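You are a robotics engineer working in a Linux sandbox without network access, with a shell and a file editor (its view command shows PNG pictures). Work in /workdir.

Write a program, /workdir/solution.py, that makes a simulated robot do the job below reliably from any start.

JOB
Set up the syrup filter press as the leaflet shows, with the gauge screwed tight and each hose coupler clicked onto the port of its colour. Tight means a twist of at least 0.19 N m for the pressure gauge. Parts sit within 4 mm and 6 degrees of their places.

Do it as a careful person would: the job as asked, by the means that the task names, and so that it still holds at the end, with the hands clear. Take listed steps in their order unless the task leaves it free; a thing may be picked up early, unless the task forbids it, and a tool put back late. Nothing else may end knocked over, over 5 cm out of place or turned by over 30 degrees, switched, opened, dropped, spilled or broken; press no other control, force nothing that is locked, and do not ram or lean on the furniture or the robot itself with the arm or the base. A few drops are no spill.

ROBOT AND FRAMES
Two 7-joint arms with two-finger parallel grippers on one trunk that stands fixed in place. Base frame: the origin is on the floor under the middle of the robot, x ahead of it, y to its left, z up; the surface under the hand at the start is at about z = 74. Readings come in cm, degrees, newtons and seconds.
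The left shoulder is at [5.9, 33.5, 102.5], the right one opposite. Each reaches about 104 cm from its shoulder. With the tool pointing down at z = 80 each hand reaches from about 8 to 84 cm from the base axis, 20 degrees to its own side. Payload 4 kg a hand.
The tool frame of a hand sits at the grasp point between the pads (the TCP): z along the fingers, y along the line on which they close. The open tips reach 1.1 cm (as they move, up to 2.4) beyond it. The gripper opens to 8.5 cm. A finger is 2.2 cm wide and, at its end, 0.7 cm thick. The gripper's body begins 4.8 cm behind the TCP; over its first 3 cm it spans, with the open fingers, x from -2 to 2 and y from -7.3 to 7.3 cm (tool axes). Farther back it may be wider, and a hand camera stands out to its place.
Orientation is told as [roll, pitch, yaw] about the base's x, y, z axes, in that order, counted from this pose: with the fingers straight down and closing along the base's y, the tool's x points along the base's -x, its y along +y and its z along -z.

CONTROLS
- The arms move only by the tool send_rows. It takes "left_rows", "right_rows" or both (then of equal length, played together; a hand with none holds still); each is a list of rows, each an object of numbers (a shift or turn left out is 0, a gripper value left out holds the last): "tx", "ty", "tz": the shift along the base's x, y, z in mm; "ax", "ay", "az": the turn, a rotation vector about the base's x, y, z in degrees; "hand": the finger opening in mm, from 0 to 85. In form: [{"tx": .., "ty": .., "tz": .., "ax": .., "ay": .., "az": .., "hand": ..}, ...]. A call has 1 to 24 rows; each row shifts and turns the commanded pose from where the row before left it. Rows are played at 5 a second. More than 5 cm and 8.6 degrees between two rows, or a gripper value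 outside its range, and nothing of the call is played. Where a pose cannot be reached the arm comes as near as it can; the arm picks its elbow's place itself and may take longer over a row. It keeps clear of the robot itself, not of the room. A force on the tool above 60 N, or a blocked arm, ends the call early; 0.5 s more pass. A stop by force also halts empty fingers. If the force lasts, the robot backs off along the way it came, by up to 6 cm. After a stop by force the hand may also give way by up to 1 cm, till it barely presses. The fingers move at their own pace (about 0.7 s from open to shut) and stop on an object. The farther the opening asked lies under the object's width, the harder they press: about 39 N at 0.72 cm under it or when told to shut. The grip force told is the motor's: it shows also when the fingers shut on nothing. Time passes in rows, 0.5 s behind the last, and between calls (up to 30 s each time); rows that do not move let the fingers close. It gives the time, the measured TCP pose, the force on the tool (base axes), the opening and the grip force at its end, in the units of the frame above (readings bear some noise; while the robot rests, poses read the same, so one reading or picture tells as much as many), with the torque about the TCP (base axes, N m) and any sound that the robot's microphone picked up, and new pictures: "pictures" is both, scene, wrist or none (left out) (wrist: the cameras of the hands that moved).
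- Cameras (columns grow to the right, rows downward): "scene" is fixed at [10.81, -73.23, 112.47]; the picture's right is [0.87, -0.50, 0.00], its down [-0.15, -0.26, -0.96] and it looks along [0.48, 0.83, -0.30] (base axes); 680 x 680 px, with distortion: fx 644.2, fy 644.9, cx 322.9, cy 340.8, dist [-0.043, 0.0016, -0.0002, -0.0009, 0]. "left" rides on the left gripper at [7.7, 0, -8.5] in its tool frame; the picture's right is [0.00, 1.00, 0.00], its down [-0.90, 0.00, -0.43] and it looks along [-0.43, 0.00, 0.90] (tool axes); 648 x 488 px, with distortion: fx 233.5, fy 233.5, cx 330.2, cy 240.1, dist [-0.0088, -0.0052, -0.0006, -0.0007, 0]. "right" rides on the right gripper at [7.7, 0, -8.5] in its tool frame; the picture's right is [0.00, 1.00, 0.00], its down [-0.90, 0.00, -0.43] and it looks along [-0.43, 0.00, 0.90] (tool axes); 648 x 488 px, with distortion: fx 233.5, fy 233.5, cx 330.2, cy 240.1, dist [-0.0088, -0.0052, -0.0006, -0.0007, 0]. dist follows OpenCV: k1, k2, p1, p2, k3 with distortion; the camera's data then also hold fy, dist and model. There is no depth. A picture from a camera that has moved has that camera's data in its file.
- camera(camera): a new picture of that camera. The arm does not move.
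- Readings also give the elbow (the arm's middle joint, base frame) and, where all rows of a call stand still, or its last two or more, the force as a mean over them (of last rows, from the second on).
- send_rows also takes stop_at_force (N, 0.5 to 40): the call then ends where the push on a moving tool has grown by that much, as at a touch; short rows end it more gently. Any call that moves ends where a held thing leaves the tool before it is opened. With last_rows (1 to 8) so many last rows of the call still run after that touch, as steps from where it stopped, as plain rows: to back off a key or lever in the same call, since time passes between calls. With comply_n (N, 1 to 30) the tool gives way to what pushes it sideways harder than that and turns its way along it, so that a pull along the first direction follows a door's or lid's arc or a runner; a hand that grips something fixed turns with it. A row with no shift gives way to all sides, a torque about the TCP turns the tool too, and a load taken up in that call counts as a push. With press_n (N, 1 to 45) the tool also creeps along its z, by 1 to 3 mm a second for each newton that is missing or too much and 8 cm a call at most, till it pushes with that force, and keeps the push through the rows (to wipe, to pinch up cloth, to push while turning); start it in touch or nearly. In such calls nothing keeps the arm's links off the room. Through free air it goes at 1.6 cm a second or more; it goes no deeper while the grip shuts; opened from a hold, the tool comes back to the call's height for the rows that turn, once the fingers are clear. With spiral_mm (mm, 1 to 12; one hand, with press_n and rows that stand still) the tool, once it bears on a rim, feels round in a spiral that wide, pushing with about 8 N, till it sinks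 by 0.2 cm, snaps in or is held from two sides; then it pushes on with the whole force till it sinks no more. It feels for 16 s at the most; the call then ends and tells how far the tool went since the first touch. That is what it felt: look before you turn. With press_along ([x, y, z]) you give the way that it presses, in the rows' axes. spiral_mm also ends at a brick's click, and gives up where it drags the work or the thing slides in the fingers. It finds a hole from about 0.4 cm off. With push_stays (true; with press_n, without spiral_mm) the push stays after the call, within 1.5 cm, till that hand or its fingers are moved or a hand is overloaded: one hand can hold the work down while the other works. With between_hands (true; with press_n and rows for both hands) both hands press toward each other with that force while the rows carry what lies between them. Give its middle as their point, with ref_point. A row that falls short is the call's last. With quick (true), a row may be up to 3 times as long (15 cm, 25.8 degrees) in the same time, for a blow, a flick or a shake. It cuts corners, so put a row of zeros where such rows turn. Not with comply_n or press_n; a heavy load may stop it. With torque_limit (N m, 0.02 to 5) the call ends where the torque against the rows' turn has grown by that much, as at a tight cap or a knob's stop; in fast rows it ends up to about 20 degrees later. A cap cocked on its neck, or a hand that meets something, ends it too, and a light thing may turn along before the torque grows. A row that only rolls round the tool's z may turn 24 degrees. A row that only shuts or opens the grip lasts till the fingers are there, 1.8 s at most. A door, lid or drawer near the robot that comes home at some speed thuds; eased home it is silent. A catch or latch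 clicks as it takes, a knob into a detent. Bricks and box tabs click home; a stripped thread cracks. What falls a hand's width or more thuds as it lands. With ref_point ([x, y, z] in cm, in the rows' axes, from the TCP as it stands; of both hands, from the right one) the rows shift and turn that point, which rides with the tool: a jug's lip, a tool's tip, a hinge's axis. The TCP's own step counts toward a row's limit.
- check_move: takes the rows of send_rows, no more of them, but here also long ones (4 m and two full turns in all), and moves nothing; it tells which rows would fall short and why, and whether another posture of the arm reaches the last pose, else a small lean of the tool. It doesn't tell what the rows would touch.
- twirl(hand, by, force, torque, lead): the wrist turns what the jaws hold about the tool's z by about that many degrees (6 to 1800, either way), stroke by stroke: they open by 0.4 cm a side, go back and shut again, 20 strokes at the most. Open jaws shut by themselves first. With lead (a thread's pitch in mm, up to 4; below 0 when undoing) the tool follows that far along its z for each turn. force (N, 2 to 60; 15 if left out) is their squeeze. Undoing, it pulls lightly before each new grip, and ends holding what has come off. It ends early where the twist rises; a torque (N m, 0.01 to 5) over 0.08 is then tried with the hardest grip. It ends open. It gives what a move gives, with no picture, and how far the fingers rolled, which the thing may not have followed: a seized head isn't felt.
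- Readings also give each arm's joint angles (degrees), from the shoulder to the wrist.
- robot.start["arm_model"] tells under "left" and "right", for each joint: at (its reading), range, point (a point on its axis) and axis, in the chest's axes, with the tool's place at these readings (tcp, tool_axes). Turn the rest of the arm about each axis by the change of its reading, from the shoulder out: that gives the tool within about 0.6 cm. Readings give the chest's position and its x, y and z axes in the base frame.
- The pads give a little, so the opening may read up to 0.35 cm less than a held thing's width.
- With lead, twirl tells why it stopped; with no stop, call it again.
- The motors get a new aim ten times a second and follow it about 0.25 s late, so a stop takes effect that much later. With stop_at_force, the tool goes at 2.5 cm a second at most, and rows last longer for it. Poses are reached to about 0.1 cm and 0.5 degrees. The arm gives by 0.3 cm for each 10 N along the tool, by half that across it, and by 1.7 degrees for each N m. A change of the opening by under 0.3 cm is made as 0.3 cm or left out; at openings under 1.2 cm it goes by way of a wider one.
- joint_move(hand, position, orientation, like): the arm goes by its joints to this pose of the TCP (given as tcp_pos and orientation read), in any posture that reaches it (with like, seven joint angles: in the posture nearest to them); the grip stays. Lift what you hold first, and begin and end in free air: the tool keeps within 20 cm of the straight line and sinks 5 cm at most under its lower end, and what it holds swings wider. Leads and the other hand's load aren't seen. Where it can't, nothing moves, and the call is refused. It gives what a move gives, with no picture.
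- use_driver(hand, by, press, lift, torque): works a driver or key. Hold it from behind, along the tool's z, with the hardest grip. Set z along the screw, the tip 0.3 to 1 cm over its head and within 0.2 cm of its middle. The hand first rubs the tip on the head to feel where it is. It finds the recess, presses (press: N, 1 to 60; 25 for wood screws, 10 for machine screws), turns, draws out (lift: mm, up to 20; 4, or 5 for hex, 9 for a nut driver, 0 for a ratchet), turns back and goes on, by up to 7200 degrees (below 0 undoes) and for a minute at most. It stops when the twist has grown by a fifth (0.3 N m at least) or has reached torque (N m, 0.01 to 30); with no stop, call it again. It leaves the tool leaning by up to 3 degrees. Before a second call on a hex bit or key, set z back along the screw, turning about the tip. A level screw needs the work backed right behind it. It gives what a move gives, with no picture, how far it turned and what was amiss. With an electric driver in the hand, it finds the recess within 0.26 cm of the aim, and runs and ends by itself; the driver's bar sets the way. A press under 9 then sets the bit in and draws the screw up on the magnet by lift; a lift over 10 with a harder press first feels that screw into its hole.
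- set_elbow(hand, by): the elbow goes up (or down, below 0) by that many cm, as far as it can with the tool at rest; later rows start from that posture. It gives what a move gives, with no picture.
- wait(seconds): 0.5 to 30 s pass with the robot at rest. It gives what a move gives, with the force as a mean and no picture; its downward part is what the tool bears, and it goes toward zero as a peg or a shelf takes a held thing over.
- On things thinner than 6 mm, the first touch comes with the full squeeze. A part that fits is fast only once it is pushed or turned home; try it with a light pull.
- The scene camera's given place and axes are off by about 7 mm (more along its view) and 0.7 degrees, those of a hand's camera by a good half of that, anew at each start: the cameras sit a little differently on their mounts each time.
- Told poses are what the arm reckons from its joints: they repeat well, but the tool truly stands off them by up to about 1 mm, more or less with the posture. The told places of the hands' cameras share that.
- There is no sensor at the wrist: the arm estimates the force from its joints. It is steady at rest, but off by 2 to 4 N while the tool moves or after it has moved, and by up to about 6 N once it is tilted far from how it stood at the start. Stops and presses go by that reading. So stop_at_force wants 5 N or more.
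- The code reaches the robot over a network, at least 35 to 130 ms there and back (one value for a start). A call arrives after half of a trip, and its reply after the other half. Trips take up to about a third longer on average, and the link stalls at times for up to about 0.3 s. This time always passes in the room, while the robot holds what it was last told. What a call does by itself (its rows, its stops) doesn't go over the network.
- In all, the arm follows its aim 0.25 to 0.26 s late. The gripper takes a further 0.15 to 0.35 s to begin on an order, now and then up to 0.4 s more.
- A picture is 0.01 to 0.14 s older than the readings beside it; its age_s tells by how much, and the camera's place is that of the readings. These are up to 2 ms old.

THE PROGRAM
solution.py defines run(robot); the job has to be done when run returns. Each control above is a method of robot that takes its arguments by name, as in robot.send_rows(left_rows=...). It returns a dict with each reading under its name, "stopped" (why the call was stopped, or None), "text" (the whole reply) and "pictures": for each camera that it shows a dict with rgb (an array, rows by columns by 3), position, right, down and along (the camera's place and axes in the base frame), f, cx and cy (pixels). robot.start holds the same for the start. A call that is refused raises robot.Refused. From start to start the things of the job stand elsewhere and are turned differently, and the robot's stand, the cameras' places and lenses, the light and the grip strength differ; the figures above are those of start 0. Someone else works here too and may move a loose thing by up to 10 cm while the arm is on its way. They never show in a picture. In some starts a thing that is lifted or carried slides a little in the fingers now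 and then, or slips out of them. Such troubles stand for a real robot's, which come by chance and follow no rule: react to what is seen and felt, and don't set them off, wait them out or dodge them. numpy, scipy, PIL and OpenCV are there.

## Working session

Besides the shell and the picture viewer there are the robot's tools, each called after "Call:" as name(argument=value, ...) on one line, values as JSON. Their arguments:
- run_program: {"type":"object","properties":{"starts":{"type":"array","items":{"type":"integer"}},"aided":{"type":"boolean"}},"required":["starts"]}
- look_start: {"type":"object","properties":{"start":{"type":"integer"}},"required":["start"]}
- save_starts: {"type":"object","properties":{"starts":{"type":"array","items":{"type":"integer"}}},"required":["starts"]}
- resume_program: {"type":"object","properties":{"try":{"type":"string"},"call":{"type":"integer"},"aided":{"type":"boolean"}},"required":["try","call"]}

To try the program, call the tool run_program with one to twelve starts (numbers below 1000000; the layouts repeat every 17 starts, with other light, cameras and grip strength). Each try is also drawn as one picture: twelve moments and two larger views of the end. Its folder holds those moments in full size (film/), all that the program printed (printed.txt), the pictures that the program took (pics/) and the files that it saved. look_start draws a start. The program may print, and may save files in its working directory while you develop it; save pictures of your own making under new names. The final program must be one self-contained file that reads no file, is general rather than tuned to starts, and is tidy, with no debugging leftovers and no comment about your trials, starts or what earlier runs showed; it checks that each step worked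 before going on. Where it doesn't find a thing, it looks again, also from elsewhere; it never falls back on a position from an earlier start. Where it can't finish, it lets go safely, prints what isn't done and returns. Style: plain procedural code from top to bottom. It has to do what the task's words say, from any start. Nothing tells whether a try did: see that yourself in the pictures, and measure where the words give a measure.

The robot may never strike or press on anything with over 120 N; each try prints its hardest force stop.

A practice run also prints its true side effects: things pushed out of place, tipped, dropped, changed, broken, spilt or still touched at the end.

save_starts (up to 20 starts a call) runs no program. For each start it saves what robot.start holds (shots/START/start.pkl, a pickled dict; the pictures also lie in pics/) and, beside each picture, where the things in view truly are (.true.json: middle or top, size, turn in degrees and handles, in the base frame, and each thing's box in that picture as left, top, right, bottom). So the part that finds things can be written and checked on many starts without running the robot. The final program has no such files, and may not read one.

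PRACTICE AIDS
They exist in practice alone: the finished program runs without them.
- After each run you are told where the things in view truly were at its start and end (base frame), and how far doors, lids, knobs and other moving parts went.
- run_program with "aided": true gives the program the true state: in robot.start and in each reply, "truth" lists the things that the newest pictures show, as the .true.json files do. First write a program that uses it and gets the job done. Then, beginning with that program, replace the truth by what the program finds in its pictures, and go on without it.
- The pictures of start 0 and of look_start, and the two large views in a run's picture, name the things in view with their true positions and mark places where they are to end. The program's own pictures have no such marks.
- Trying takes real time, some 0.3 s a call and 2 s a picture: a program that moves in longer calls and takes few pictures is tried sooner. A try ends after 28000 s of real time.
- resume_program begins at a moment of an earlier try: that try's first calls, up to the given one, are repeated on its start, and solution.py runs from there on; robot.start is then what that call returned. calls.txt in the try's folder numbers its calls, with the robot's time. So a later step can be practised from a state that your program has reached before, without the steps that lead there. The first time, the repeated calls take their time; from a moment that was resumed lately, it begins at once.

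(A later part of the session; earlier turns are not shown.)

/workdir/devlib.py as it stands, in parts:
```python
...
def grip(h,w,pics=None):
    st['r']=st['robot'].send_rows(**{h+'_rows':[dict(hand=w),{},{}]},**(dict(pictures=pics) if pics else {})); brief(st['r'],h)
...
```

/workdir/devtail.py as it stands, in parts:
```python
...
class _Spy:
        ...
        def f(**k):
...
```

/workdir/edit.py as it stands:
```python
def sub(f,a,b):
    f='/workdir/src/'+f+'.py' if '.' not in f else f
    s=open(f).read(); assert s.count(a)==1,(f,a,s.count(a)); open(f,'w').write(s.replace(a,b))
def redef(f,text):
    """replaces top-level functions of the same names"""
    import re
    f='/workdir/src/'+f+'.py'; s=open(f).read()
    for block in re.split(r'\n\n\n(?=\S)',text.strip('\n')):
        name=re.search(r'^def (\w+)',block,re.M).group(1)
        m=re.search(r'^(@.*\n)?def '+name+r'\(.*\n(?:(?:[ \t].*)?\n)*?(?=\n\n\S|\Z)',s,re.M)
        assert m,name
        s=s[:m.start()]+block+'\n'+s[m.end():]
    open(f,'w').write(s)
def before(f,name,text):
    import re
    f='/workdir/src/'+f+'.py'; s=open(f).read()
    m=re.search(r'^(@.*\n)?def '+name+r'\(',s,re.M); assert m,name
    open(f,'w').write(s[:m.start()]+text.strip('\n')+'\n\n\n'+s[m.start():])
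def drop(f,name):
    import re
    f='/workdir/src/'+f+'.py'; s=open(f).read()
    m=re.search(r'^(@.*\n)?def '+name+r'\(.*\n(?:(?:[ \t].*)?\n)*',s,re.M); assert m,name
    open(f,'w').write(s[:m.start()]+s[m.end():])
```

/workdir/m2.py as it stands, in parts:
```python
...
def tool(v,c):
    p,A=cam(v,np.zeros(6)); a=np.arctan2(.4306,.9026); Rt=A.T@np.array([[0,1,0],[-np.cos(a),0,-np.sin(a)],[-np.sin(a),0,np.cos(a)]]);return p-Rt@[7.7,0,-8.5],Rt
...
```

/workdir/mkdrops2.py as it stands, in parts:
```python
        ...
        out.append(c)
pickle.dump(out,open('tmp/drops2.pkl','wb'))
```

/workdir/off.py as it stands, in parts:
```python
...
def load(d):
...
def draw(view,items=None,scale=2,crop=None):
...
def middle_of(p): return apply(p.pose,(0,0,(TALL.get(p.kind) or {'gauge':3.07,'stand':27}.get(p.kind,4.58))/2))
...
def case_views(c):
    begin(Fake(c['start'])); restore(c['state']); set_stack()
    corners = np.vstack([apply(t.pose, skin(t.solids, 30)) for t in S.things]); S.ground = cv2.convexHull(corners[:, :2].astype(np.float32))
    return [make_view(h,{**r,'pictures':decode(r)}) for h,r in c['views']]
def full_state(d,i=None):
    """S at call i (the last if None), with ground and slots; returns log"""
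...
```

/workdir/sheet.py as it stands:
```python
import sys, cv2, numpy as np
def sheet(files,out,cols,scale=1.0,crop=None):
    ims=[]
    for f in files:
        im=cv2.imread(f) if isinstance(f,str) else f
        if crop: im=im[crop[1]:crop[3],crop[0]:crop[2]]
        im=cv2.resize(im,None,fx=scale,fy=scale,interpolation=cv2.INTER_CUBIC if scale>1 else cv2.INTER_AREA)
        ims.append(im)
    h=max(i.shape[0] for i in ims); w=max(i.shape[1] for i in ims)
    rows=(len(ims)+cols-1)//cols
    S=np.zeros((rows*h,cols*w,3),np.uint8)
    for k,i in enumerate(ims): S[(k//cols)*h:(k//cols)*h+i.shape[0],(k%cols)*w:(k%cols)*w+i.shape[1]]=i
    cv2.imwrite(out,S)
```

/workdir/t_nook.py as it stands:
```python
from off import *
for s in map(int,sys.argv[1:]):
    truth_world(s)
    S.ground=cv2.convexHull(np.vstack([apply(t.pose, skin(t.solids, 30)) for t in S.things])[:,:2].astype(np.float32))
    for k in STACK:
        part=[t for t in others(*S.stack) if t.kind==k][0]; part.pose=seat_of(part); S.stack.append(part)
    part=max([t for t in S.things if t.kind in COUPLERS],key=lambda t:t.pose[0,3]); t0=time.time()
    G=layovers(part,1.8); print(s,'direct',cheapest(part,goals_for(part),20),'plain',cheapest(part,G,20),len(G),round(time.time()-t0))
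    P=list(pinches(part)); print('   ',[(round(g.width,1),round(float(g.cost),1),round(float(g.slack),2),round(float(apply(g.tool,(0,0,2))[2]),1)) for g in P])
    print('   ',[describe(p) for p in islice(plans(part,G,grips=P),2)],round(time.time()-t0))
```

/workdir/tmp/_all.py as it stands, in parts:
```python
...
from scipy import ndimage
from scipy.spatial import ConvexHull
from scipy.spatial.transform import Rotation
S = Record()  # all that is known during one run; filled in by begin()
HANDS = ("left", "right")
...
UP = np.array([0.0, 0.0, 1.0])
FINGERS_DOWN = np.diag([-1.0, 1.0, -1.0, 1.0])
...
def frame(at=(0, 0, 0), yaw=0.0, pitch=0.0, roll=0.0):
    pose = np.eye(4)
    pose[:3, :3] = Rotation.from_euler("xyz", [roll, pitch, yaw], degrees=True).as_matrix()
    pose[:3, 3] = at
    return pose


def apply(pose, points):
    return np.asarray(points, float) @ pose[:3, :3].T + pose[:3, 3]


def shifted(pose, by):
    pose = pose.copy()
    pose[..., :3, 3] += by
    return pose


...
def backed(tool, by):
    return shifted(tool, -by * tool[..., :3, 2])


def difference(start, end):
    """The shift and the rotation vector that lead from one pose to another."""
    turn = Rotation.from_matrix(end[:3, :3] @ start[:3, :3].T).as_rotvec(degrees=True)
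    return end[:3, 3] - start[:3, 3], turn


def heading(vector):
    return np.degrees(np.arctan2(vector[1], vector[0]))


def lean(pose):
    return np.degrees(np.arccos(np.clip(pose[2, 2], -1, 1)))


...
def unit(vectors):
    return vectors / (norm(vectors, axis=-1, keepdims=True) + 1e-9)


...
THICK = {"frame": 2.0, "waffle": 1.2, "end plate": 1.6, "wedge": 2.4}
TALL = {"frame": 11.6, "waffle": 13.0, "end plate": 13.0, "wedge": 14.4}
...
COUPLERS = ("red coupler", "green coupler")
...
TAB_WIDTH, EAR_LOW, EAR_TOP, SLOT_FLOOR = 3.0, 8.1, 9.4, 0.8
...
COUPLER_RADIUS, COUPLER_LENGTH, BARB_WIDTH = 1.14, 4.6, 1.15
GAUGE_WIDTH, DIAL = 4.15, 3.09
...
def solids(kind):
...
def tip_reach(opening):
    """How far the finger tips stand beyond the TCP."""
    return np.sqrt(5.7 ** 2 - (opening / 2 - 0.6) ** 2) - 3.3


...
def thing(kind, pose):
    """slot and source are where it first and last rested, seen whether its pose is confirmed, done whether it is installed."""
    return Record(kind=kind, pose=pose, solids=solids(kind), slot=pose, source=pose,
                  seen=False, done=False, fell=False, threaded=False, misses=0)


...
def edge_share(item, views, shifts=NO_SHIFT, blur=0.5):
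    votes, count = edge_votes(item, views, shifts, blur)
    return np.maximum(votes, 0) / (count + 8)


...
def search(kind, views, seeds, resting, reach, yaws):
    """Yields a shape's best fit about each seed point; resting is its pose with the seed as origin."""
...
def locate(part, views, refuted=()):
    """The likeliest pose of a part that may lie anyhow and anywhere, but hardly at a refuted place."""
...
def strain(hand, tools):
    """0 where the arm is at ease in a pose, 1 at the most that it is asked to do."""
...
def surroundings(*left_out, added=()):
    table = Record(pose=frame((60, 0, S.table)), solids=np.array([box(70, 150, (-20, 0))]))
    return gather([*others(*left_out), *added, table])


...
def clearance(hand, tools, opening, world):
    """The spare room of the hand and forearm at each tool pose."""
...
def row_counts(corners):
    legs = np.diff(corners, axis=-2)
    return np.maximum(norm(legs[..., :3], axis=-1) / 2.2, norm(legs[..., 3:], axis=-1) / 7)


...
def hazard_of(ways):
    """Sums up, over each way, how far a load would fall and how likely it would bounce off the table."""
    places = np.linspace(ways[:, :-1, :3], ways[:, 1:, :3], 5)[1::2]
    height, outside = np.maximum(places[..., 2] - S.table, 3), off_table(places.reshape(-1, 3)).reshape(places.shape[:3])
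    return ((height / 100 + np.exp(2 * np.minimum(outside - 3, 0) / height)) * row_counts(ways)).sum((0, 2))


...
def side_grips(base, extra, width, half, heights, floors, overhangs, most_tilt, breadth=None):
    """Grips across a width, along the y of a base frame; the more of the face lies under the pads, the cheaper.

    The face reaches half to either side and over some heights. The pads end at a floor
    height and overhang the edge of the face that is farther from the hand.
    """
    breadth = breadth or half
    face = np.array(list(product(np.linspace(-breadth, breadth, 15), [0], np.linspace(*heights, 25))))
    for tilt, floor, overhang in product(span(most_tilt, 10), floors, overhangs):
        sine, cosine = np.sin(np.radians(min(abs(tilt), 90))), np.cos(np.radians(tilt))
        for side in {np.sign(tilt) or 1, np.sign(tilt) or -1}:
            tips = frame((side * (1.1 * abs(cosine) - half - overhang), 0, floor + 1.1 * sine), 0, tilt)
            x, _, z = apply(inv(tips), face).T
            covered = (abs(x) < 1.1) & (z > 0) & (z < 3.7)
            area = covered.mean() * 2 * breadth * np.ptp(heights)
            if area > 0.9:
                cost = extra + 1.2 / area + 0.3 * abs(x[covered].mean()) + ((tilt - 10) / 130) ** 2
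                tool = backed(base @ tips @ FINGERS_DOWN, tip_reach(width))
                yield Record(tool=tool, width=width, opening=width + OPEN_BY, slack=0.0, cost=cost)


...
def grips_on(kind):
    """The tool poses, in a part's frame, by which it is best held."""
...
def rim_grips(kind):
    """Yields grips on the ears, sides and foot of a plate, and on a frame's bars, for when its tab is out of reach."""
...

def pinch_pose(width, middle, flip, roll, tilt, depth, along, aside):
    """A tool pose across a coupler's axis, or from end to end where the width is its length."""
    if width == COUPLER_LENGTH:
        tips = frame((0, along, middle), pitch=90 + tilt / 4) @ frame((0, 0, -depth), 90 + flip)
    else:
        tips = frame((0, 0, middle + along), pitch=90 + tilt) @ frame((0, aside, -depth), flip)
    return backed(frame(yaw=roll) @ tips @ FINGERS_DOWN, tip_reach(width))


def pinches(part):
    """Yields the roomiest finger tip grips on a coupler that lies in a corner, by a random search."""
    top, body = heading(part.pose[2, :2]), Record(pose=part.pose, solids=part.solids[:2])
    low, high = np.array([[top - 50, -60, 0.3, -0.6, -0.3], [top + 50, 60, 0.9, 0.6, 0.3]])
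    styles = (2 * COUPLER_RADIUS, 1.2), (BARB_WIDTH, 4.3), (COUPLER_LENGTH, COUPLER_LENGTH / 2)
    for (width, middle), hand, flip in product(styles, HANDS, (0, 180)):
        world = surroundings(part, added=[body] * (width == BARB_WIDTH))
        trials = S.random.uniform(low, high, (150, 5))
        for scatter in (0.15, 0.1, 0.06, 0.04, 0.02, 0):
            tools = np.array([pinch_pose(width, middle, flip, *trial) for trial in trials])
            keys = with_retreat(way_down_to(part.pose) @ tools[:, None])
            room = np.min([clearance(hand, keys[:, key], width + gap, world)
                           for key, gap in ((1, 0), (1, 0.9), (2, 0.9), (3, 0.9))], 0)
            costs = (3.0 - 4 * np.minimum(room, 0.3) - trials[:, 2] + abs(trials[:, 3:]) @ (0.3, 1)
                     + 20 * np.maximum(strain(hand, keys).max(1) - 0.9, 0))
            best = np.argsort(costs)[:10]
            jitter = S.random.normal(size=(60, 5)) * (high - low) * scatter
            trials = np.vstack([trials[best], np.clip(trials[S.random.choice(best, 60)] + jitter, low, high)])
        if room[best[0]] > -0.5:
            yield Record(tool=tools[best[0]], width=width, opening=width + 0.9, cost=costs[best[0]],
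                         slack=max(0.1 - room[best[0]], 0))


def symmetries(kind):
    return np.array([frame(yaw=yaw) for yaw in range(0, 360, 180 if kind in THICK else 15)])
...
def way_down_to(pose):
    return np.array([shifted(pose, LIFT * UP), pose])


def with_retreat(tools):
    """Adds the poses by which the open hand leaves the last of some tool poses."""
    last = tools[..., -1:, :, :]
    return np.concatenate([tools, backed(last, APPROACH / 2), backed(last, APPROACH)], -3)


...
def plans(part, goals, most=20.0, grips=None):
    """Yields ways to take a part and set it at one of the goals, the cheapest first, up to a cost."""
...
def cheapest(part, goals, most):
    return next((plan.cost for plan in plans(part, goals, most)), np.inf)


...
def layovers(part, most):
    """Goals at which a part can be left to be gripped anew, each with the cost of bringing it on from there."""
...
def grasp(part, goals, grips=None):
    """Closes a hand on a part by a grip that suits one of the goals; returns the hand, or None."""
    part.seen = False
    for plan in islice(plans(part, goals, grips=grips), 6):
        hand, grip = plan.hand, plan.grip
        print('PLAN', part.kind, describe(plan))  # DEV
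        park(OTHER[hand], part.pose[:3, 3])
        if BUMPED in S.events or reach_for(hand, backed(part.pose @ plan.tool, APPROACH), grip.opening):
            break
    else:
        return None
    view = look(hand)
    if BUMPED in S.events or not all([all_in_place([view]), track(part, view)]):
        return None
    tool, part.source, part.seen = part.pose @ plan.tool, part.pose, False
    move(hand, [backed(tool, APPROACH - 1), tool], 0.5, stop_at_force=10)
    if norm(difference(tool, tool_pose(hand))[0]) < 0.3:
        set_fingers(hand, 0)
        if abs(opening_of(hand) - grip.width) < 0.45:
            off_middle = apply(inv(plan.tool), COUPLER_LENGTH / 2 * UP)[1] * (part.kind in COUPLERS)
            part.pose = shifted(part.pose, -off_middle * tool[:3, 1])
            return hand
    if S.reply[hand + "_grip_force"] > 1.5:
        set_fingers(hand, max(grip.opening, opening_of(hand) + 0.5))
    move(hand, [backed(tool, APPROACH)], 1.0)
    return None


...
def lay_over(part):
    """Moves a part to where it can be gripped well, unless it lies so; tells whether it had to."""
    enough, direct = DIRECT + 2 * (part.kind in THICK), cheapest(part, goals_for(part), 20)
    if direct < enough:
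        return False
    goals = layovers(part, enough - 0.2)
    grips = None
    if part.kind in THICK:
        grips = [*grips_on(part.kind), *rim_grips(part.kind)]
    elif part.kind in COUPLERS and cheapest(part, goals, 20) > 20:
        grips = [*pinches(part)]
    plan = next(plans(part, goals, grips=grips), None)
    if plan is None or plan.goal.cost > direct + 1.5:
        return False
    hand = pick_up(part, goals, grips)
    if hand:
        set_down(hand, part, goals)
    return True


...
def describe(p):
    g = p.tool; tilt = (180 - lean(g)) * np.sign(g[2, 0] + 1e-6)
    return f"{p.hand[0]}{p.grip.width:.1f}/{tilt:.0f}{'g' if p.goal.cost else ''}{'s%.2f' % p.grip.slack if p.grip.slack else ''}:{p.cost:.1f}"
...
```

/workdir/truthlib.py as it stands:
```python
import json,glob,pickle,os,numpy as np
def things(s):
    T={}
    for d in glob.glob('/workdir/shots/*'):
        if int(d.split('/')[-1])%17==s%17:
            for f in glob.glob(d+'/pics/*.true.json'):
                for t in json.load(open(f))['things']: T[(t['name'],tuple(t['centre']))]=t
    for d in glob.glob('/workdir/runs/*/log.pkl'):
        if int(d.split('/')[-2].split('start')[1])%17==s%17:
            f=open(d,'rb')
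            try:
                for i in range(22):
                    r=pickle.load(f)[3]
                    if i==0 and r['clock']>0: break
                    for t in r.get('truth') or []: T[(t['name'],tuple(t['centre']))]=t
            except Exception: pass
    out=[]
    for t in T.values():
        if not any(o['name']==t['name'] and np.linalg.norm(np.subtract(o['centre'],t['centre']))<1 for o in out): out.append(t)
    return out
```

View /workdir/tmp/s.png

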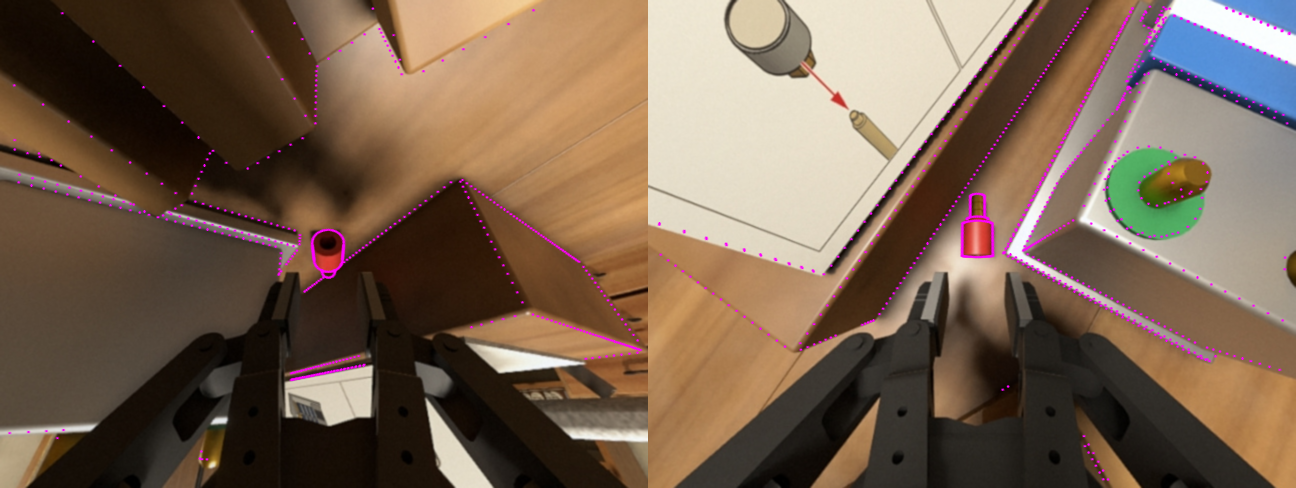

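```bash
cd /workdir && ./py - <<'E'
from edit import *
drop('d_plan','pinch_pose')
redef('d_plan','''def pinches(part):
    """Yields the roomiest finger tip grips on a part that lies in a corner, by a random search."""
    for site, hand, flip in product(pinch_sites(part), HANDS, (0, 180)):
        high = np.array([50 if site.round else 12, 35 if site.round else 12, 60, 0.6, 0.3, 0.9])
        low = np.r_[-high[:5], 0.3]
        world, trials = surroundings(part, added=site.rest), S.random.uniform(low, high, (200, 6))
        for scatter in (0.15, 0.1, 0.08, 0.06, 0.04, 0.02, 0):
            tools = np.array([pinch_pose(site, flip, *trial) for trial in trials])
            keys = with_retreat(way_down_to(part.pose) @ tools[:, None])
            openings = site.width + 0.9 + 0.5 * np.round(abs(trials[:, 1]) / 12)
            room = np.zeros(len(trials))
            for opening in set(openings):
                room[openings == opening] = np.min([clearance(hand, keys[openings == opening, key], gap, world) for key, gap
                                                    in ((1, site.width), (1, opening), (2, opening), (3, opening))], 0)
            costs = (3.0 - 4 * np.minimum(room, 0.3) + abs(trials) @ (0, 0.03, 0, 0.3, 1, -1)
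                     + 20 * np.maximum(strain(hand, keys).max(1) - 0.9, 0))
            best, *runners_up = np.argsort(costs)[:10]
            roll, _, tilt, along, _, depth = trials[best]
            jitter = S.random.normal(size=(60, 6)) * (high - low) * scatter
            trials = np.clip([trials[best], *trials[S.random.choice([best, *runners_up], 60)] + jitter], low, high)
        if room[best] > -0.5:
            yield Record(tool=tools[best], held=pinch_pose(site, flip, roll * site.round, 0, tilt, along, 0, depth),
                         width=site.width, opening=openings[best], cost=costs[best], slack=max(0.1 - room[best], 0))
''')
before('d_plan','pinches','''def pinch_sites(part):
    """Yields where a lying part can be pinched: a frame with y across it and z upward, and what of it is in the way."""
    up = part.pose[2, :3]
    level = unit(np.cross(up, UP) + (1e-6, 0, 0))
    if part.kind in THICK:
        sites = [((0, 0, TALL[part.kind] - 0.7), np.array([0, 1, 0]), TAB_WIDTH, np.s_[:1])]
        sites += [((0, y, (EAR_LOW + EAR_TOP) / 2), UP, EAR_TOP - EAR_LOW, np.s_[1:]) for y in (-6.8, 6.8)]
    elif part.kind in COUPLERS:
        sites = [(1.2 * UP, level, 2 * COUPLER_RADIUS, np.s_[:0]), (4.3 * UP, level, BARB_WIDTH, np.s_[:2]),
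                 (COUPLER_LENGTH / 2 * UP, UP, COUPLER_LENGTH, np.s_[:0])]
    else:
        sites = [(2.2 * UP, level, GAUGE_WIDTH, np.s_[:0]), (DIAL / 2 * UP, UP, DIAL, np.s_[:0])]
    for middle, across, width, rest in sites:
        pose, along = frame(middle), unit(np.cross(across, up + 1e-6))
        pose[:3, :3] = np.column_stack([along, across, np.cross(along, across)])
        yield Record(pose=pose, width=width, round=across is level, rest=[Record(pose=part.pose, solids=part.solids[rest])])


def pinch_pose(site, flip, roll, askew, tilt, along, aside, depth):
    tips = site.pose @ frame(roll=roll) @ frame((along, 0, 0), askew, tilt) @ frame((0, aside, -depth), flip)
    return backed(tips @ FINGERS_DOWN, tip_reach(site.width))
''')
sub('d_plan','yield Record(tool=tool, width=width,','yield Record(tool=tool, held=tool, width=width,')
sub('f_steps','''            off_middle = apply(inv(plan.tool), COUPLER_LENGTH / 2 * UP)[1] * (part.kind in COUPLERS)
            part.pose = shifted(part.pose, -off_middle * tool[:3, 1])
''','''            part.pose = tool @ inv(plan.tool @ inv(grip.tool) @ grip.held)
''')
sub('f_steps','''    grips = None
    if part.kind in THICK:
        grips = [*grips_on(part.kind), *rim_grips(part.kind)]
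    elif part.kind in COUPLERS and cheapest(part, goals, 20) > 20:
        grips = [*pinches(part)]
    plan = next(plans(part, goals, grips=grips), None)
''','''    grips = [*grips_on(part.kind), *(rim_grips(part.kind) if part.kind in THICK else ())]
    if not any(plans(part, goals, grips=grips)):
        grips += pinches(part)
    plan = next(plans(part, goals, grips=grips), None)
''')
E
cat > t_pocket.py <<'E'
from off import *
for d,kind in (('027_start88','waffle'),('027_start92','waffle'),('027_start91','red coupler')):
    L=full_state(d,len(load(d))-1); p=[t for t in S.things if t.kind==kind and lean(t.pose)>20][0]; t0=time.time()
    P=list(pinches(p)); print(d,[(round(g.width,1),round(float(g.cost),1),round(float(g.slack),2),round(float(norm(difference(g.tool,g.held)[1])))) for g in P],round(time.time()-t0))
    G=layovers(p,3.8 if kind in THICK else 1.8)
    print('   ',[describe(q) for q in islice(plans(p,G,grips=P),3)] if P else None,round(time.time()-t0))
E
sed -i 's/round(float(apply(g.tool,(0,0,2))\[2\]),1)/round(float(norm(difference(g.tool,g.held)[1])))/' t_nook.py
(./py t_pocket.py > tmp/a.txt 2>&1 &) ; ./py t_nook.py 5 6 11 12 14 16; cat tmp/a.txt
```

```text
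5 direct inf plain inf 12 6
    [(2.3, 4.1, 0.25, 22), (2.3, 4.7, 0.51, 17), (2.3, 3.8, 0.31, 1), (1.1, 4.0, 0.13, 33), (1.1, 4.9, 0.44, 35), (1.1, 4.0, 0.11, 30), (1.1, 3.3, 0.09, 15)]
    ['r1.1/89gs0.09:5.4', 'r1.1/89gs0.09:5.5'] 26
6 direct inf plain inf 12 5
    [(1.1, 3.3, 0.3, 0), (1.1, 5.2, 0.5, 28), (4.6, 3.0, 0.25, 7), (4.6, 3.4, 0.26, 7), (4.6, 2.8, 0.1, 8), (4.6, 3.3, 0.15, 8)]
    ['l4.6/82gs0.10:4.2', 'l4.6/82gs0.10:4.3'] 21
11 direct inf plain inf 24 7
    [(1.1, 2.5, 0.0, 4), (1.1, 3.6, 0.06, 34), (1.1, 4.2, 0.22, 26), (1.1, 5.2, 0.49, 35), (4.6, 3.0, 0.11, 13), (4.6, 3.7, 0.39, 7), (4.6, 3.2, 0.16, 14)]
    ['l1.1/-87g:4.3', 'l1.1/-87g:4.4'] 22
12 direct inf plain inf 24 3
    [(1.1, 4.2, 0.4, 4), (4.6, 2.1, 0.0, 10), (4.6, 2.3, 0.0, 7)]
    ['r4.6/-91g:4.7', 'r4.6/-91g:4.8'] 20
14 direct inf plain inf 12 3
    [(2.3, 3.0, 0.01, 9), (2.3, 2.1, 0.0, 26), (2.3, 2.1, 0.0, 22), (2.3, 2.2, 0.0, 20), (1.1, 2.4, 0.02, 2), (1.1, 1.8, 0.0, 4), (1.1, 1.7, 0.0, 4), (1.1, 1.8, 0.0, 18), (4.6, 1.4, 0.0, 1), (4.6, 1.3, 0.0, 1), (4.6, 1.5, 0.0, 1), (4.6, 1.4, 0.0, 2)]
    ['l4.6/90g:3.5', 'l4.6/90g:3.5'] 20
16 direct inf plain inf 12 2
    [(1.1, 4.2, 0.3, 27), (1.1, 4.0, 0.29, 26), (1.1, 3.5, 0.12, 30), (1.1, 4.5, 0.3, 34), (4.6, 4.5, 0.45, 11), (4.6, 4.5, 0.57, 11)]
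    ['r1.1/-74gs0.12:5.1', 'r1.1/-74gs0.12:5.2'] 18
027_start88 [(1.3, 3.6, 0.33, 16), (1.3, 4.0, 0.33, 12), (1.3, 3.7, 0.35, 12), (1.3, 4.0, 0.43, 14)] 15
    [] 25
027_start92 [(1.3, 3.3, 0.3, 6), (1.3, 3.7, 0.44, 9), (1.3, 1.9, 0.0, 3), (1.3, 1.6, 0.0, 6), (1.3, 2.1, 0.0, 7), (1.3, 3.5, 0.26, 14), (1.3, 2.0, 0.0, 9), (1.3, 2.1, 0.0, 9)] 10
    ['r1.3/93gs0.26:6.0', 'l1.3/-95g:14.0', 'r1.3/-95g:14.2'] 17
027_start91 [(2.3, 4.9, 0.53, 6)] 18
    ['l2.3/134gs0.53:6.9'] 20
```

```bash
cd /workdir && ./py - <<'E'
from off import *
import scipy; print(scipy.__version__)
from scipy.optimize import differential_evolution as de
d='027_start91'; L=full_state(d,len(load(d))-1); part=[t for t in S.things if t.kind=='red coupler'][0]
print([ (t.kind,t.pose[:3,3].round(1),round(heading(t.pose[:3,0]))) for t in S.things if t.kind in('plinth','stand','frame holder')])
for site,hand,flip,gap in product(list(pinch_sites(part)),['left'],(0,180),(1.7,)):
    world=surroundings(part,added=site.rest)
    def room(tr):
        tools=np.array([pinch_pose(site,flip,*t) for t in tr.T]); keys=with_retreat(way_down_to(part.pose)@tools[:,None])
        return -np.min([clearance(hand,keys[:,k],site.width+g,world) for k,g in ((1,0),(1,gap),(2,gap),(3,gap))],0)+5*np.maximum(strain(hand,keys).max(1)-0.9,0)
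    hi=np.array([50 if site.round else 20,45,70,0.6,0.3,0.9]); lo=np.r_[-hi[:5],0.3]; t0=time.time()
    r=de(room,list(zip(lo,hi)),vectorized=True,updating='deferred',maxiter=40,popsize=8,polish=False,seed=0,tol=0)
    print(site.width,flip,round(-r.fun,2),r.x.round(1),round(time.time()-t0),flush=True)
E
```

```text
1.16.1
[('stand', array([46.8,  4.4, 74. ]), -88), ('plinth', array([60. ,  1.9, 74. ]), -2), ('frame holder', array([48.2, 36. , 74. ]), -121)]
2.28 0 -0.16 [-30.1  44.3 -31.7   0.4  -0.3   0.3] 3
2.28 180 -0.23 [ -5.8   2.  -41.   -0.6   0.1   0.3] 4
1.15 0 -0.36 [-30.9  44.9 -39.9   0.5  -0.2   0.4] 5
1.15 180 -0.61 [-30.7  35.9 -38.8   0.3  -0.1   0.6] 5
4.6 0 -0.57 [ 18.2 -22.6  -5.1  -0.2   0.2   0.6] 4
4.6 180 -0.63 [ -6.5 -22.3  -2.4   0.6   0.2   0.3] 5
```

```bash
cd /workdir && ./py - <<'E'
from edit import *
redef('d_plan','''def pinch_pose(site, flip, roll, tilt, along, aside, depth):
    tips = site.pose @ frame(roll=roll) @ frame((along, 0, 0), pitch=tilt) @ frame((0, aside, -depth), flip)
    return backed(tips @ FINGERS_DOWN, tip_reach(site.width))
''')
redef('d_plan','''def pinches(part):
    """Yields the roomiest finger tip grips on a part that lies in a corner."""
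    def room_and_cost(trials):
        keys = with_retreat(way_down_to(part.pose) @ [[pinch_pose(site, flip, *trial)] for trial in trials])
        room = np.min([clearance(hand, keys[:, key], site.width + gap, world)
                       for key, gap in ((1, 0), (1, 0.9), (2, 0.9), (3, 0.9))], 0)
        return room, (3.0 - 4 * np.minimum(room, 0.3) + abs(trials) @ (0, 0, 0.3, 1, -1)
                      + 20 * np.maximum(strain(hand, keys).max(1) - 0.9, 0))

    for site, hand, flip in product(pinch_sites(part), HANDS, (0, 180)):
        world, most_roll = surroundings(part, added=site.rest), 50 if site.round else 15
        bounds = (-most_roll, most_roll), (-60, 60), (-0.6, 0.6), (-0.3, 0.3), (0.3, 0.9)
        best = differential_evolution(lambda trials: room_and_cost(trials.T)[1], bounds, maxiter=20, popsize=8,
                                      seed=S.random, polish=False, updating="deferred", vectorized=True).x
        (room,), (cost,) = room_and_cost(best[None])
        if room > -0.5:
            yield Record(tool=pinch_pose(site, flip, *best), held=pinch_pose(site, flip, *best * (site.round, 1, 1, 0, 1)),
                         width=site.width, opening=site.width + 0.9, cost=cost, slack=max(0.1 - room, 0))
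''')
sub('a_base','from scipy.spatial import ConvexHull','from scipy.optimize import differential_evolution\nfrom scipy.spatial import ConvexHull')
E
(./py t_pocket.py > tmp/a.txt 2>&1 &) ; ./py t_nook.py 5 6 11 12 14 16; cat tmp/a.txt
```

```text
5 direct inf plain inf 12 5
    [(2.3, 4.6, 0.54, 0), (2.3, 4.5, 0.55, 0), (2.3, 3.4, 0.25, 0), (1.1, 4.0, 0.43, 0), (1.1, 3.8, 0.38, 0), (1.1, 3.2, 0.16, 0), (1.1, 2.6, 0.02, 0)]
    ['r1.1/85gs0.02:4.8', 'r1.1/85gs0.02:5.1'] 33
6 direct inf plain inf 12 5
    [(1.1, 2.7, 0.1, 0), (1.1, 4.4, 0.47, 0), (1.1, 4.7, 0.53, 0), (4.6, 2.6, 0.02, 6), (4.6, 3.1, 0.14, 7), (4.6, 2.5, 0.03, 6), (4.6, 3.3, 0.25, 9)]
    ['l4.6/-84gs0.03:3.9', 'l4.6/-84gs0.02:4.0'] 28
11 direct inf plain inf 24 7
    [(2.3, 4.5, 0.48, 0), (1.1, 2.2, 0.0, 0), (1.1, 4.2, 0.44, 0), (1.1, 3.8, 0.36, 0), (4.6, 2.9, 0.13, 11), (4.6, 3.6, 0.36, 8), (4.6, 2.8, 0.11, 11), (4.6, 3.9, 0.38, 13)]
    ['l1.1/-88g:4.0', 'l1.1/-88g:4.1'] 28
12 direct inf plain inf 24 3
    [(2.3, 4.4, 0.46, 0), (2.3, 4.6, 0.54, 0), (1.1, 4.0, 0.36, 0), (1.1, 4.1, 0.41, 0), (4.6, 2.4, 0.03, 4), (4.6, 2.6, 0.09, 3)]
    ['r4.6/-92gs0.09:5.0', 'r4.6/-92gs0.09:5.0'] 27
14 direct inf plain inf 12 3
    [(2.3, 2.3, 0.04, 0), (2.3, 2.4, 0.06, 0), (2.3, 2.3, 0.03, 0), (2.3, 2.4, 0.09, 0), (1.1, 1.7, 0.0, 0), (1.1, 1.5, 0.0, 0), (1.1, 1.5, 0.0, 0), (1.1, 1.5, 0.0, 0), (4.6, 1.3, 0.0, 1), (4.6, 1.2, 0.0, 0), (4.6, 1.3, 0.0, 0), (4.6, 1.2, 0.0, 1)]
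    ['l4.6/91g:3.4', 'l4.6/91g:3.4'] 23
16 direct inf plain inf 12 3
    [(1.1, 3.3, 0.2, 0), (1.1, 3.2, 0.17, 0), (4.6, 4.2, 0.53, 9), (4.6, 4.3, 0.5, 12), (4.6, 4.4, 0.47, 11)]
    ['r1.1/-79gs0.17:4.8', 'r1.1/-79gs0.17:5.0'] 26
027_start88 [(1.3, 4.5, 0.54, 13), (1.3, 4.5, 0.6, 7), (1.3, 4.5, 0.53, 2)] 19
    ['r1.3/97gs0.60:7.1', 'r1.3/97gs0.60:7.2', 'l1.3/-91gs0.53:15.7'] 28
027_start92 [(1.3, 2.7, 0.08, 0), (1.3, 2.9, 0.15, 2), (1.3, 1.5, 0.0, 5), (1.3, 1.4, 0.0, 4), (1.3, 1.8, 0.0, 4), (1.3, 3.8, 0.31, 1), (1.3, 1.7, 0.0, 9), (1.3, 1.7, 0.0, 7)] 12
    ['r1.3/-89gs0.31:6.2', 'l1.3/-89gs0.31:6.5', 'l1.3/-94g:13.8'] 19
027_start91 [(2.3, 4.6, 0.57, 0), (2.3, 3.5, 0.24, 0)] 27
    ['l2.3/127gs0.24:5.5', 'l2.3/127gs0.24:5.7', 'l2.3/-119gs0.57:6.5'] 28
```

```bash
cd /workdir && ./py - <<'E'
from edit import *
sub('d_plan','''        if room > -0.5:
            yield Record(tool=pinch_pose(site, flip, *best), held=pinch_pose(site, flip, *best * (site.round, 1, 1, 0, 1)),
                         width=site.width, opening=site.width + 0.9, cost=cost, slack=max(0.1 - room, 0))''','''        slack, settled = max(0.1 - room, 0), best * (site.round, 1, 1, 0, 1)
        if slack < 0.6:
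            yield Record(tool=pinch_pose(site, flip, *best), held=pinch_pose(site, flip, *settled), width=site.width,
                         opening=site.width + 0.9, slack=slack, cost=cost + 30 * slack * part.snags)''')
sub('a_base','threaded=False, misses=0)','threaded=False, misses=0, snags=0)')
sub('f_steps','''    if S.reply[hand + "_grip_force"] > 1.5:
        set_fingers''','''    part.snags += 1
    if S.reply[hand + "_grip_force"] > 1.5:
        set_fingers''')
sub('c_arm','''((height / 100 + np.exp(2 * np.minimum(outside - 3, 0) / height)) * row_counts(ways))''','''((height / 400 + np.exp(4 * np.minimum(outside - 3, 0) / height)) * row_counts(ways))''')
E
sed -i "s/^        shut=max(n for n,h in hist.items() if \(.*\))$/        shut=max((n for n,h in hist.items() if \1),default=0)\n        if not shut: continue/" mkdrops2.py
(./py t_route.py '026_*' | cut -c1-300 > tmp/a.txt &); ./py mkdrops2.py '01[89]*' '02[4-7]*' | sed 's/array//; s/  */ /g'; sleep 20; cat tmp/a.txt
```

```text
0 018_start31 N red coupler from [63. 38. 80.] dx 12 in 2.0 (([ 0., -0., -5.]), 90)
1 018_start32 N waffle from [ 38. -17. 102.] dx -9 in 4.0 (([-25., -2., -22.]), 148)
2 018_start37 N waffle from [ 83. 45. 112.] dx 35 in -10.0 (([-28., -71., -31.]), 0)
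3 018_start39 N green coupler from [ 53. 34. 101.] dx 9 in 3.0 (([ -2., -57., -25.]), 90)
4 018_start40 N frame from [ 73. 1. 103.] dx 26 in 7.0 (([-27., 31., -23.]), 0)
5 018_start40 N waffle from [ 52. -26. 96.] dx 5 in 10.0 (([ -0., -3., -15.]), 0)
6 018_start41 N end plate from [ 29. -12. 69.] dx -41 in -26.0 (([37., 58., 13.]), 0)
7 019_start46 N frame from [ 69. 31. 102.] dx 1 in 11.0 (([-72., -4., -99.]), 118)
8 019_start49 N frame from [ 92. -37. 104.] dx 44 in -15.0 (([-42., 68., -23.]), 0)
9 019_start49 N frame from [101. -34. 104.] dx 53 in -23.0 (([-53., 70., -23.]), 0)
10 019_start50 N frame from [ 43. 63. 108.] dx -6 in 2.0 (([ -62., 9., -107.]), 90)
11 024_start53 N green coupler from [ 52. -74. 96.] dx 1 in -29.0 (([-15., 54., -21.]), 90)
12 024_start55 N waffle from [ 75. 72. 104.] dx 7 in -21.0 (([ -2., -93., -22.]), 0)
13 024_start58 N frame from [ 31. -14. 57.] dx -38 in -24.0 (([36., 50., 24.]), 0)
14 026_start68 N frame from [53. 31. 96.] dx -2 in 14.0 (([ 0., 0., -16.]), 0)
15 026_start68 N frame from [ 62. 9. 104.] dx 8 in 22.0 (([-12., 26., -23.]), 0)
16 026_start68 N green coupler from [ 50. -21. 93.] dx -5 in 7.0 (([ -0., -5., -18.]), 91)
17 026_start69 N frame from [ 59. 30. 100.] dx 10 in 17.0 (([-62., 21., -99.]), 90)
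18 026_start75 N waffle from [69. 9. 96.] dx 0 in 16.0 (([-1., 0., -8.]), 17)
19 026_start76 N end plate from [47. 48. 88.] dx 3 in 7.0 (([-0., 4., -7.]), 0)
20 026_start80 N red coupler from [62. -0. 76.] dx -6 in 9.0 (([ 18., -16., -1.]), 91)
21 026_start84 N waffle from [ 55. 66. 112.] dx 6 in 13.0 (([ -7., -46., -30.]), 0)
22 027_start79 - frame from [ 39. 25. 102.] dx -1 in 9.0 (([ 1., 2., -17.]), 0)
23 027_start79 - end plate from [30. 2. 97.] dx -11 in 6.0 (([-31., 4., -17.]), 77)
24 027_start85 - frame from [55. 5. 97.] dx 0 in 16.0 (([ 0., 0., -10.]), 40)
25 027_start85 - waffle from [ 56. -13. 98.] dx 1 in 14.0 (([ -0., 1., -15.]), 53)
26 027_start85 - frame from [ 44. 4. 100.] dx -11 in 6.0 (([ 48., -24., -99.]), 90)
27 027_start86 - frame from [ 51. 29. 102.] dx 3 in 14.0 (([ -1., 0., -21.]), 0)
28 027_start86 - waffle from [48. 3. 97.] dx 0 in 12.0 (([ 1., -3., -15.]), 0)
29 027_start87 - end plate from [ 62. 11. 102.] dx 10 in 22.0 (([ -5., 18., -24.]), 84)
30 027_start87 - red coupler from [ 46. -35. 94.] dx -5 in 9.0 (([ 12., 0., -19.]), 91)
31 027_start87 - green coupler from [ 34. -22. 93.] dx -17 in 2.0 (([ -1., -2., -17.]), 91)
32 027_start88 - waffle from [ 55. -18. 93.] dx 7 in 20.0 (([ -0., 3., -18.]), 83)
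33 027_start89 - waffle from [ 62. -4. 101.] dx -6 in 6.0 (([ -28., -17., -100.]), 90)
34 027_start90 - red coupler from [38. 4. 91.] dx -7 in 4.0 (([ 0., 7., -16.]), 90)
35 027_start90 - green coupler from [ 50. -25. 83.] dx 6 in 21.0 (([ 1., 2., -7.]), 90)
36 027_start90 - gauge from [ 45. 4. 108.] dx 1 in 11.0 (([ -20., -5., -106.]), 180)
37 027_start91 - red coupler from [48. 25. 93.] dx 1 in 12.0 (([ 9., -8., -17.]), 91)
38 027_start92 - frame from [62. 26. 97.] dx -8 in 6.0 (([ 2., -2., -14.]), 57)
39 027_start92 - waffle from [ 72. -10. 94.] dx 2 in 17.0 (([ 2., -6., -19.]), 86)
40 027_start93 - frame from [46. 36. 90.] dx 2 in 16.0 (([ 1., 3., -5.]), 0)
41 027_start93 - gauge from [39. 37. 95.] dx -5 in 8.0 (([ -8., 8., -19.]), 91)
42 027_start94 - red coupler from [49. -7. 93.] dx 9 in 21.0 (([ -2., 2., -18.]), 90)
43 027_start94 - gauge from [ 45. 30. 108.] dx 5 in 17.0 (([ -8., 3., -32.]), 180)
44 027_start95 - frame from [46. 11. 96.] dx 5 in 16.0 (([ 5., 8., -18.]), 82)
45 027_start95 - waffle from [ 48. -26. 98.] dx 6 in 12.0 (([-24., -1., -23.]), 90)
```

```bash
cd /workdir && sleep 45; sed 's/,[0-9.]*s / /g' tmp/a.txt
```

```text
026_start58 f:z102,x-15..-1,n21 w:z104,x-5..5,n22 f:z103,x-12..-1,n23 w:z105,x-5..4,n20 f:z103,x-12..-1,n27 w:z105,x-5..3,n20 f:z103,x-12..-1,n31 e:z103,x-12..0,n33 w:z105,x-6..0,n19 r:z93,x-14..-13,n7 g:z84,x-14..-13,n13 g:z100,x-14..14,n39,0.3
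026_start68 f:z103,x-13..0,n23 w:z102,x-0..2,n17 f:z108,x-22..8,n39 w:z103,x-0..2,n18 f:z106,x-12..0,n29 w:z103,x1..3,n16 f:z108,x-13..1,n33 e:z103,x-17..1,n31 w:z103,x1..4,n16 r:z94,x-16..-8,n13 g:z85,x-15..-6,n22 g:z96,x-16..8,n20 g:z109,
026_start69 f:z108,x-1..11,n26 w:z102,x-0..9,n20 f:z106,x-0..12,n27 w:z103,x0..9,n21 f:z106,x1..11,n29 w:z103,x1..10,n18,0.0s
026_start75 f:z102,x-15..-1,n21 w:z101,x-3..0,n5 f:z103,x-12..-1,n23 w:z105,x-5..3,n20 f:z103,x-12..-1,n27 w:z105,x-5..3,n20 f:z103,x-12..-1,n31 e:z103,x-12..0,n33 w:z105,x-6..0,n19 r:z93,x-14..-11,n7 g:z85,x-14..-6,n15 g:z100,x-14..14,n39 
026_start76 f:z103,x-0..7,n21 w:z105,x-12..1,n27 f:z103,x0..7,n20 w:z103,x-11..3,n29 f:z103,x-0..3,n16 w:z108,x0..10,n34 f:z103,x-0..3,n16 e:z103,x-0..2,n18 w:z114,x0..14,n40 r:z94,x-12..12,n32 g:z96,x-14..-6,n29 g:z108,x-12..13,n35,3.3s
026_start77 f:z103,x1..11,n26 w:z105,x1..13,n36 f:z103,x0..12,n25 w:z108,x-1..13,n28 f:z103,x-1..12,n27 w:z106,x-10..8,n30 f:z103,x-2..8,n23 e:z103,x-2..10,n23 w:z106,x-9..10,n37 r:z94,x-11..2,n14 g:z94,x-6..-0,n24 g:z109,x-10..13,n42,0.7s
026_start78 f:z103,x-2..9,n23 w:z105,x-0..10,n22 f:z103,x-0..6,n20 w:z103,x0..10,n24 f:z103,x0..8,n18 w:z103,x1..11,n28 f:z103,x1..9,n19 e:z103,x2..11,n20 w:z103,x2..12,n32 r:z85,x-10..-4,n24 r:z94,x-10..0,n11 g:z93,x-14..-7,n25 g:z106,x-16
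026_start79 f:z114,x1..11,n29 w:z102,x-5..1,n21 f:z114,x0..10,n31 w:z103,x-0..0,n19 f:z114,x-0..12,n35 w:z103,x-1..0,n19,0.1s
026_start80 f:z108,x-1..9,n24 w:z104,x-2..5,n20 f:z108,x-11..5,n32 w:z102,x-4..8,n21 f:z108,x-0..11,n33 w:z99,x2..11,n19 f:z103,x-12..1,n34 e:z103,x-13..0,n36 w:z114,x4..14,n19 r:z97,x-8..12,n18 r:z94,x-11..-1,n10 g:z87,x-14..-6,n24 g:z94,x
026_start81 f:z103,x-1..6,n22 w:z104,x-13..0,n22 f:z103,x-0..7,n20 w:z103,x-13..-0,n24 f:z103,x0..8,n18 w:z106,x-5..10,n31 f:z103,x0..9,n18 e:z103,x0..9,n20 w:z106,x-5..10,n36 r:z94,x2..4,n7 g:z95,x-22..-13,n9 g:z109,x-13..-0,n24,0.4s
026_start82 f:z103,x-1..6,n41 w:z102,x-2..8,n22 f:z108,x-3..12,n28 w:z103,x-2..-0,n19 f:z108,x-5..10,n33 w:z103,x-2..5,n20 f:z108,x-10..-0,n32 e:z103,x-15..-0,n29 w:z103,x-3..4,n20 r:z96,x-0..13,n39 r:z94,x-9..13,n28 g:z85,x-15..7,n29 g:z94
026_start84 f:z114,x-0..11,n31 w:z102,x-0..6,n20 f:z108,x-0..10,n28 w:z103,x-2..4,n21 f:z108,x-0..10,n32 w:z103,x-4..4,n20 f:z108,x7..9,n18 e:z106,x7..14,n32 w:z103,x-6..3,n20 r:z96,x-10..-4,n57 g:z85,x3..12,n12 g:z102,x4..13,n18 g:z109,x-1
[  1.   104.67  24.79   0.32] [ 0.   96.94 23.18  0.47] [  1.   114.    57.     4.64]
```

```bash
cd /workdir && ./pr 027_start94 . 200 | sed -n "/DROPPED gauge/,\$p" | grep -E -v 'mounts|set_e|camera|send_ .  \[' | sed 's/ T \[[^]]*\]//; s/  */ /g' | cut -c1-130 | head -30; ./py - <<'E'
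from off import *
C=pickle.load(open('tmp/drops2.pkl','rb')); c=C[41]; V=case_views(c); S.ground=c['ground']
p=thing('gauge',c['pose']); p.source=c['source']; f=locate(p,V[:3]); print(middle_of(f),f.score)
f.source=p.source; g=locate(f,V[3:5]); print(middle_of(g),g.score,[edge_share(g,[v]).round(2) for v in V[:5]])
sheet([draw(v,it,scale=5,crop=(middle_of(g),210)) for it in ([],[g]) for v in V[2:5]],'tmp/s.png',3)
E
```

```text
DROPPED gauge 5 14 [45.42, 29.48, 109.05]
guess gauge [ 37.61 32.63 75.6 -41.63 172.76 171.97] edge 0.6 col 0.71 err [ 0.01 0.03 -0. ] true yaw -140.0 tilt 180
located gauge [ 37.56 32.59 75.56 -174.73 -38.49 -67.61] edge 0.66 col 0.71 err [-0.04 -0.01 -0.04] true yaw -140.0 tilt 180
AGAIN gauge
PLAN gauge r4.2/-130g:5.3
guess gauge [ 37.56 32.61 75.55 172.99 43.61 -24.46] edge 0.64 col 0.71 err [-0.04 0.01 -0.05] true yaw -140.0 tilt 180
located gauge [ 37.57 32.59 75.53 -178.48 -10.96 -81.95] edge 0.67 col 0.71 err [-0.03 -0.01 -0.07] true yaw -140.0 tilt 180
AGAIN gauge
guess gauge [ 37.56 32.6 75.58 166.96 -62.15 -134.25] edge 0.63 col 0.71 err [-0.04 0. -0.02] true yaw -140.0 tilt 180
located gauge [ 37.56 32.56 75.58 -110.27 -140.36 7.14] edge 0.58 col 0.71 err [-0.04 -0.04 -0.02] true yaw -140.0 tilt 180
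AGAIN gauge
PLAN gauge r4.2/-130g:5.3
track gauge [ 37.51 32.57 75.58 -110.26 -140.37 7.15] edge 0.6 col 0.71 err [-0.09 -0.03 -0.02] true yaw -140.0 tilt 180
 #419 896.5 send_ r {'stop_at_force': 10} [36.73, 31.9, 76.86] [-2.2, 49.6, -144.8] F [-2.1, -2.5, 2.1] w 5.36
 #421 902.0 send_ r {'stop_at_force': 15} [36.71, 31.86, 84.38] [-2.2, 49.6, -144.8] F [-1.7, -2.5, -1.4] w 4.16
held moved [-0.05 0.01 0.02] [-0.16 0.1 -0.19]
held gauge [ 30.71 28.95 83.71 -78.56 44.78 -14.83] edge 0.54 col 0.71 err [-0.09 0.05 0.01] true yaw 149.0 tilt 91
stand stand [ 40.13 9.24 87.5 -0. -0. 107.13] edge 0.43 col 0.71 err [ 0.03 0.04 -0. ] true yaw 107.0 tilt 0
 #428 916.8 send_ r {'stop_at_force': 6} [29.87, 27.78, 79.94] [-19.6, -38.6, 72.2] F [-1.3, -2.1, 2.4] w 4.16
 #429 920.2 send_ r {'stop_at_force': 6} [29.84, 27.85, 77.14] [-19.6, -38.6, 72.2] F [0.1, -2.7, 3.5] w 4.16 stopped in row 14: t
guess gauge [ 31.38 28.65 76.05 -80.58 43.62 -4.73] edge 0.39 col 0.04 err [-0.02 0.05 -0.05] true yaw 115.0 tilt 91
located gauge [ 31.34 28.63 76.15 -81.54 44.25 -88.93] edge 0.54 col 0.02 err [-0.06 0.03 0.05] true yaw 115.0 tilt 91
AGAIN gauge
PLAN gauge l4.2/-60:1.6
track gauge [ 31.37 28.6 76.15 -79.69 47.49 -91.23] edge 0.5 col 0.14 err [-0.03 -0. 0.05] true yaw 115.0 tilt 91
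 #466 986.9 send_ l {'stop_at_force': 10} [32.25, 29.4, 77.36] [17.3, 31.9, 67.9] F [-0.6, -2.7, -5.2] w 5.33
 #468 992.2 send_ l {'stop_at_force': 15} [32.26, 29.46, 84.88] [17.2, 31.8, 67.5] F [0.3, -3.1, -5.8] w 4.21
held moved [ 0.08 -0.07 -0.02] [ 0.23 0.8 -0.39]
held gauge [ 43.13 -0.53 104.46 0.75 -0.02 92.13] edge 0.48 col 0.71 err [-0.07 0.17 -0.04] true yaw 60.0 tilt 2
stand stand [ 40.12 9.36 87.5 -0. -0. 107.14] edge 0.53 col 0.71 err [ 0.02 0.16 -0. ] true yaw 107.0 tilt 0
[30.61 44.27 75.93] 0.41926866421045444
[30.67 44.21 76.08] 0.38337177839481446 [array([0.46]), array([0.37]), array([0.4]), array([0.46]), array([0.27])]
```

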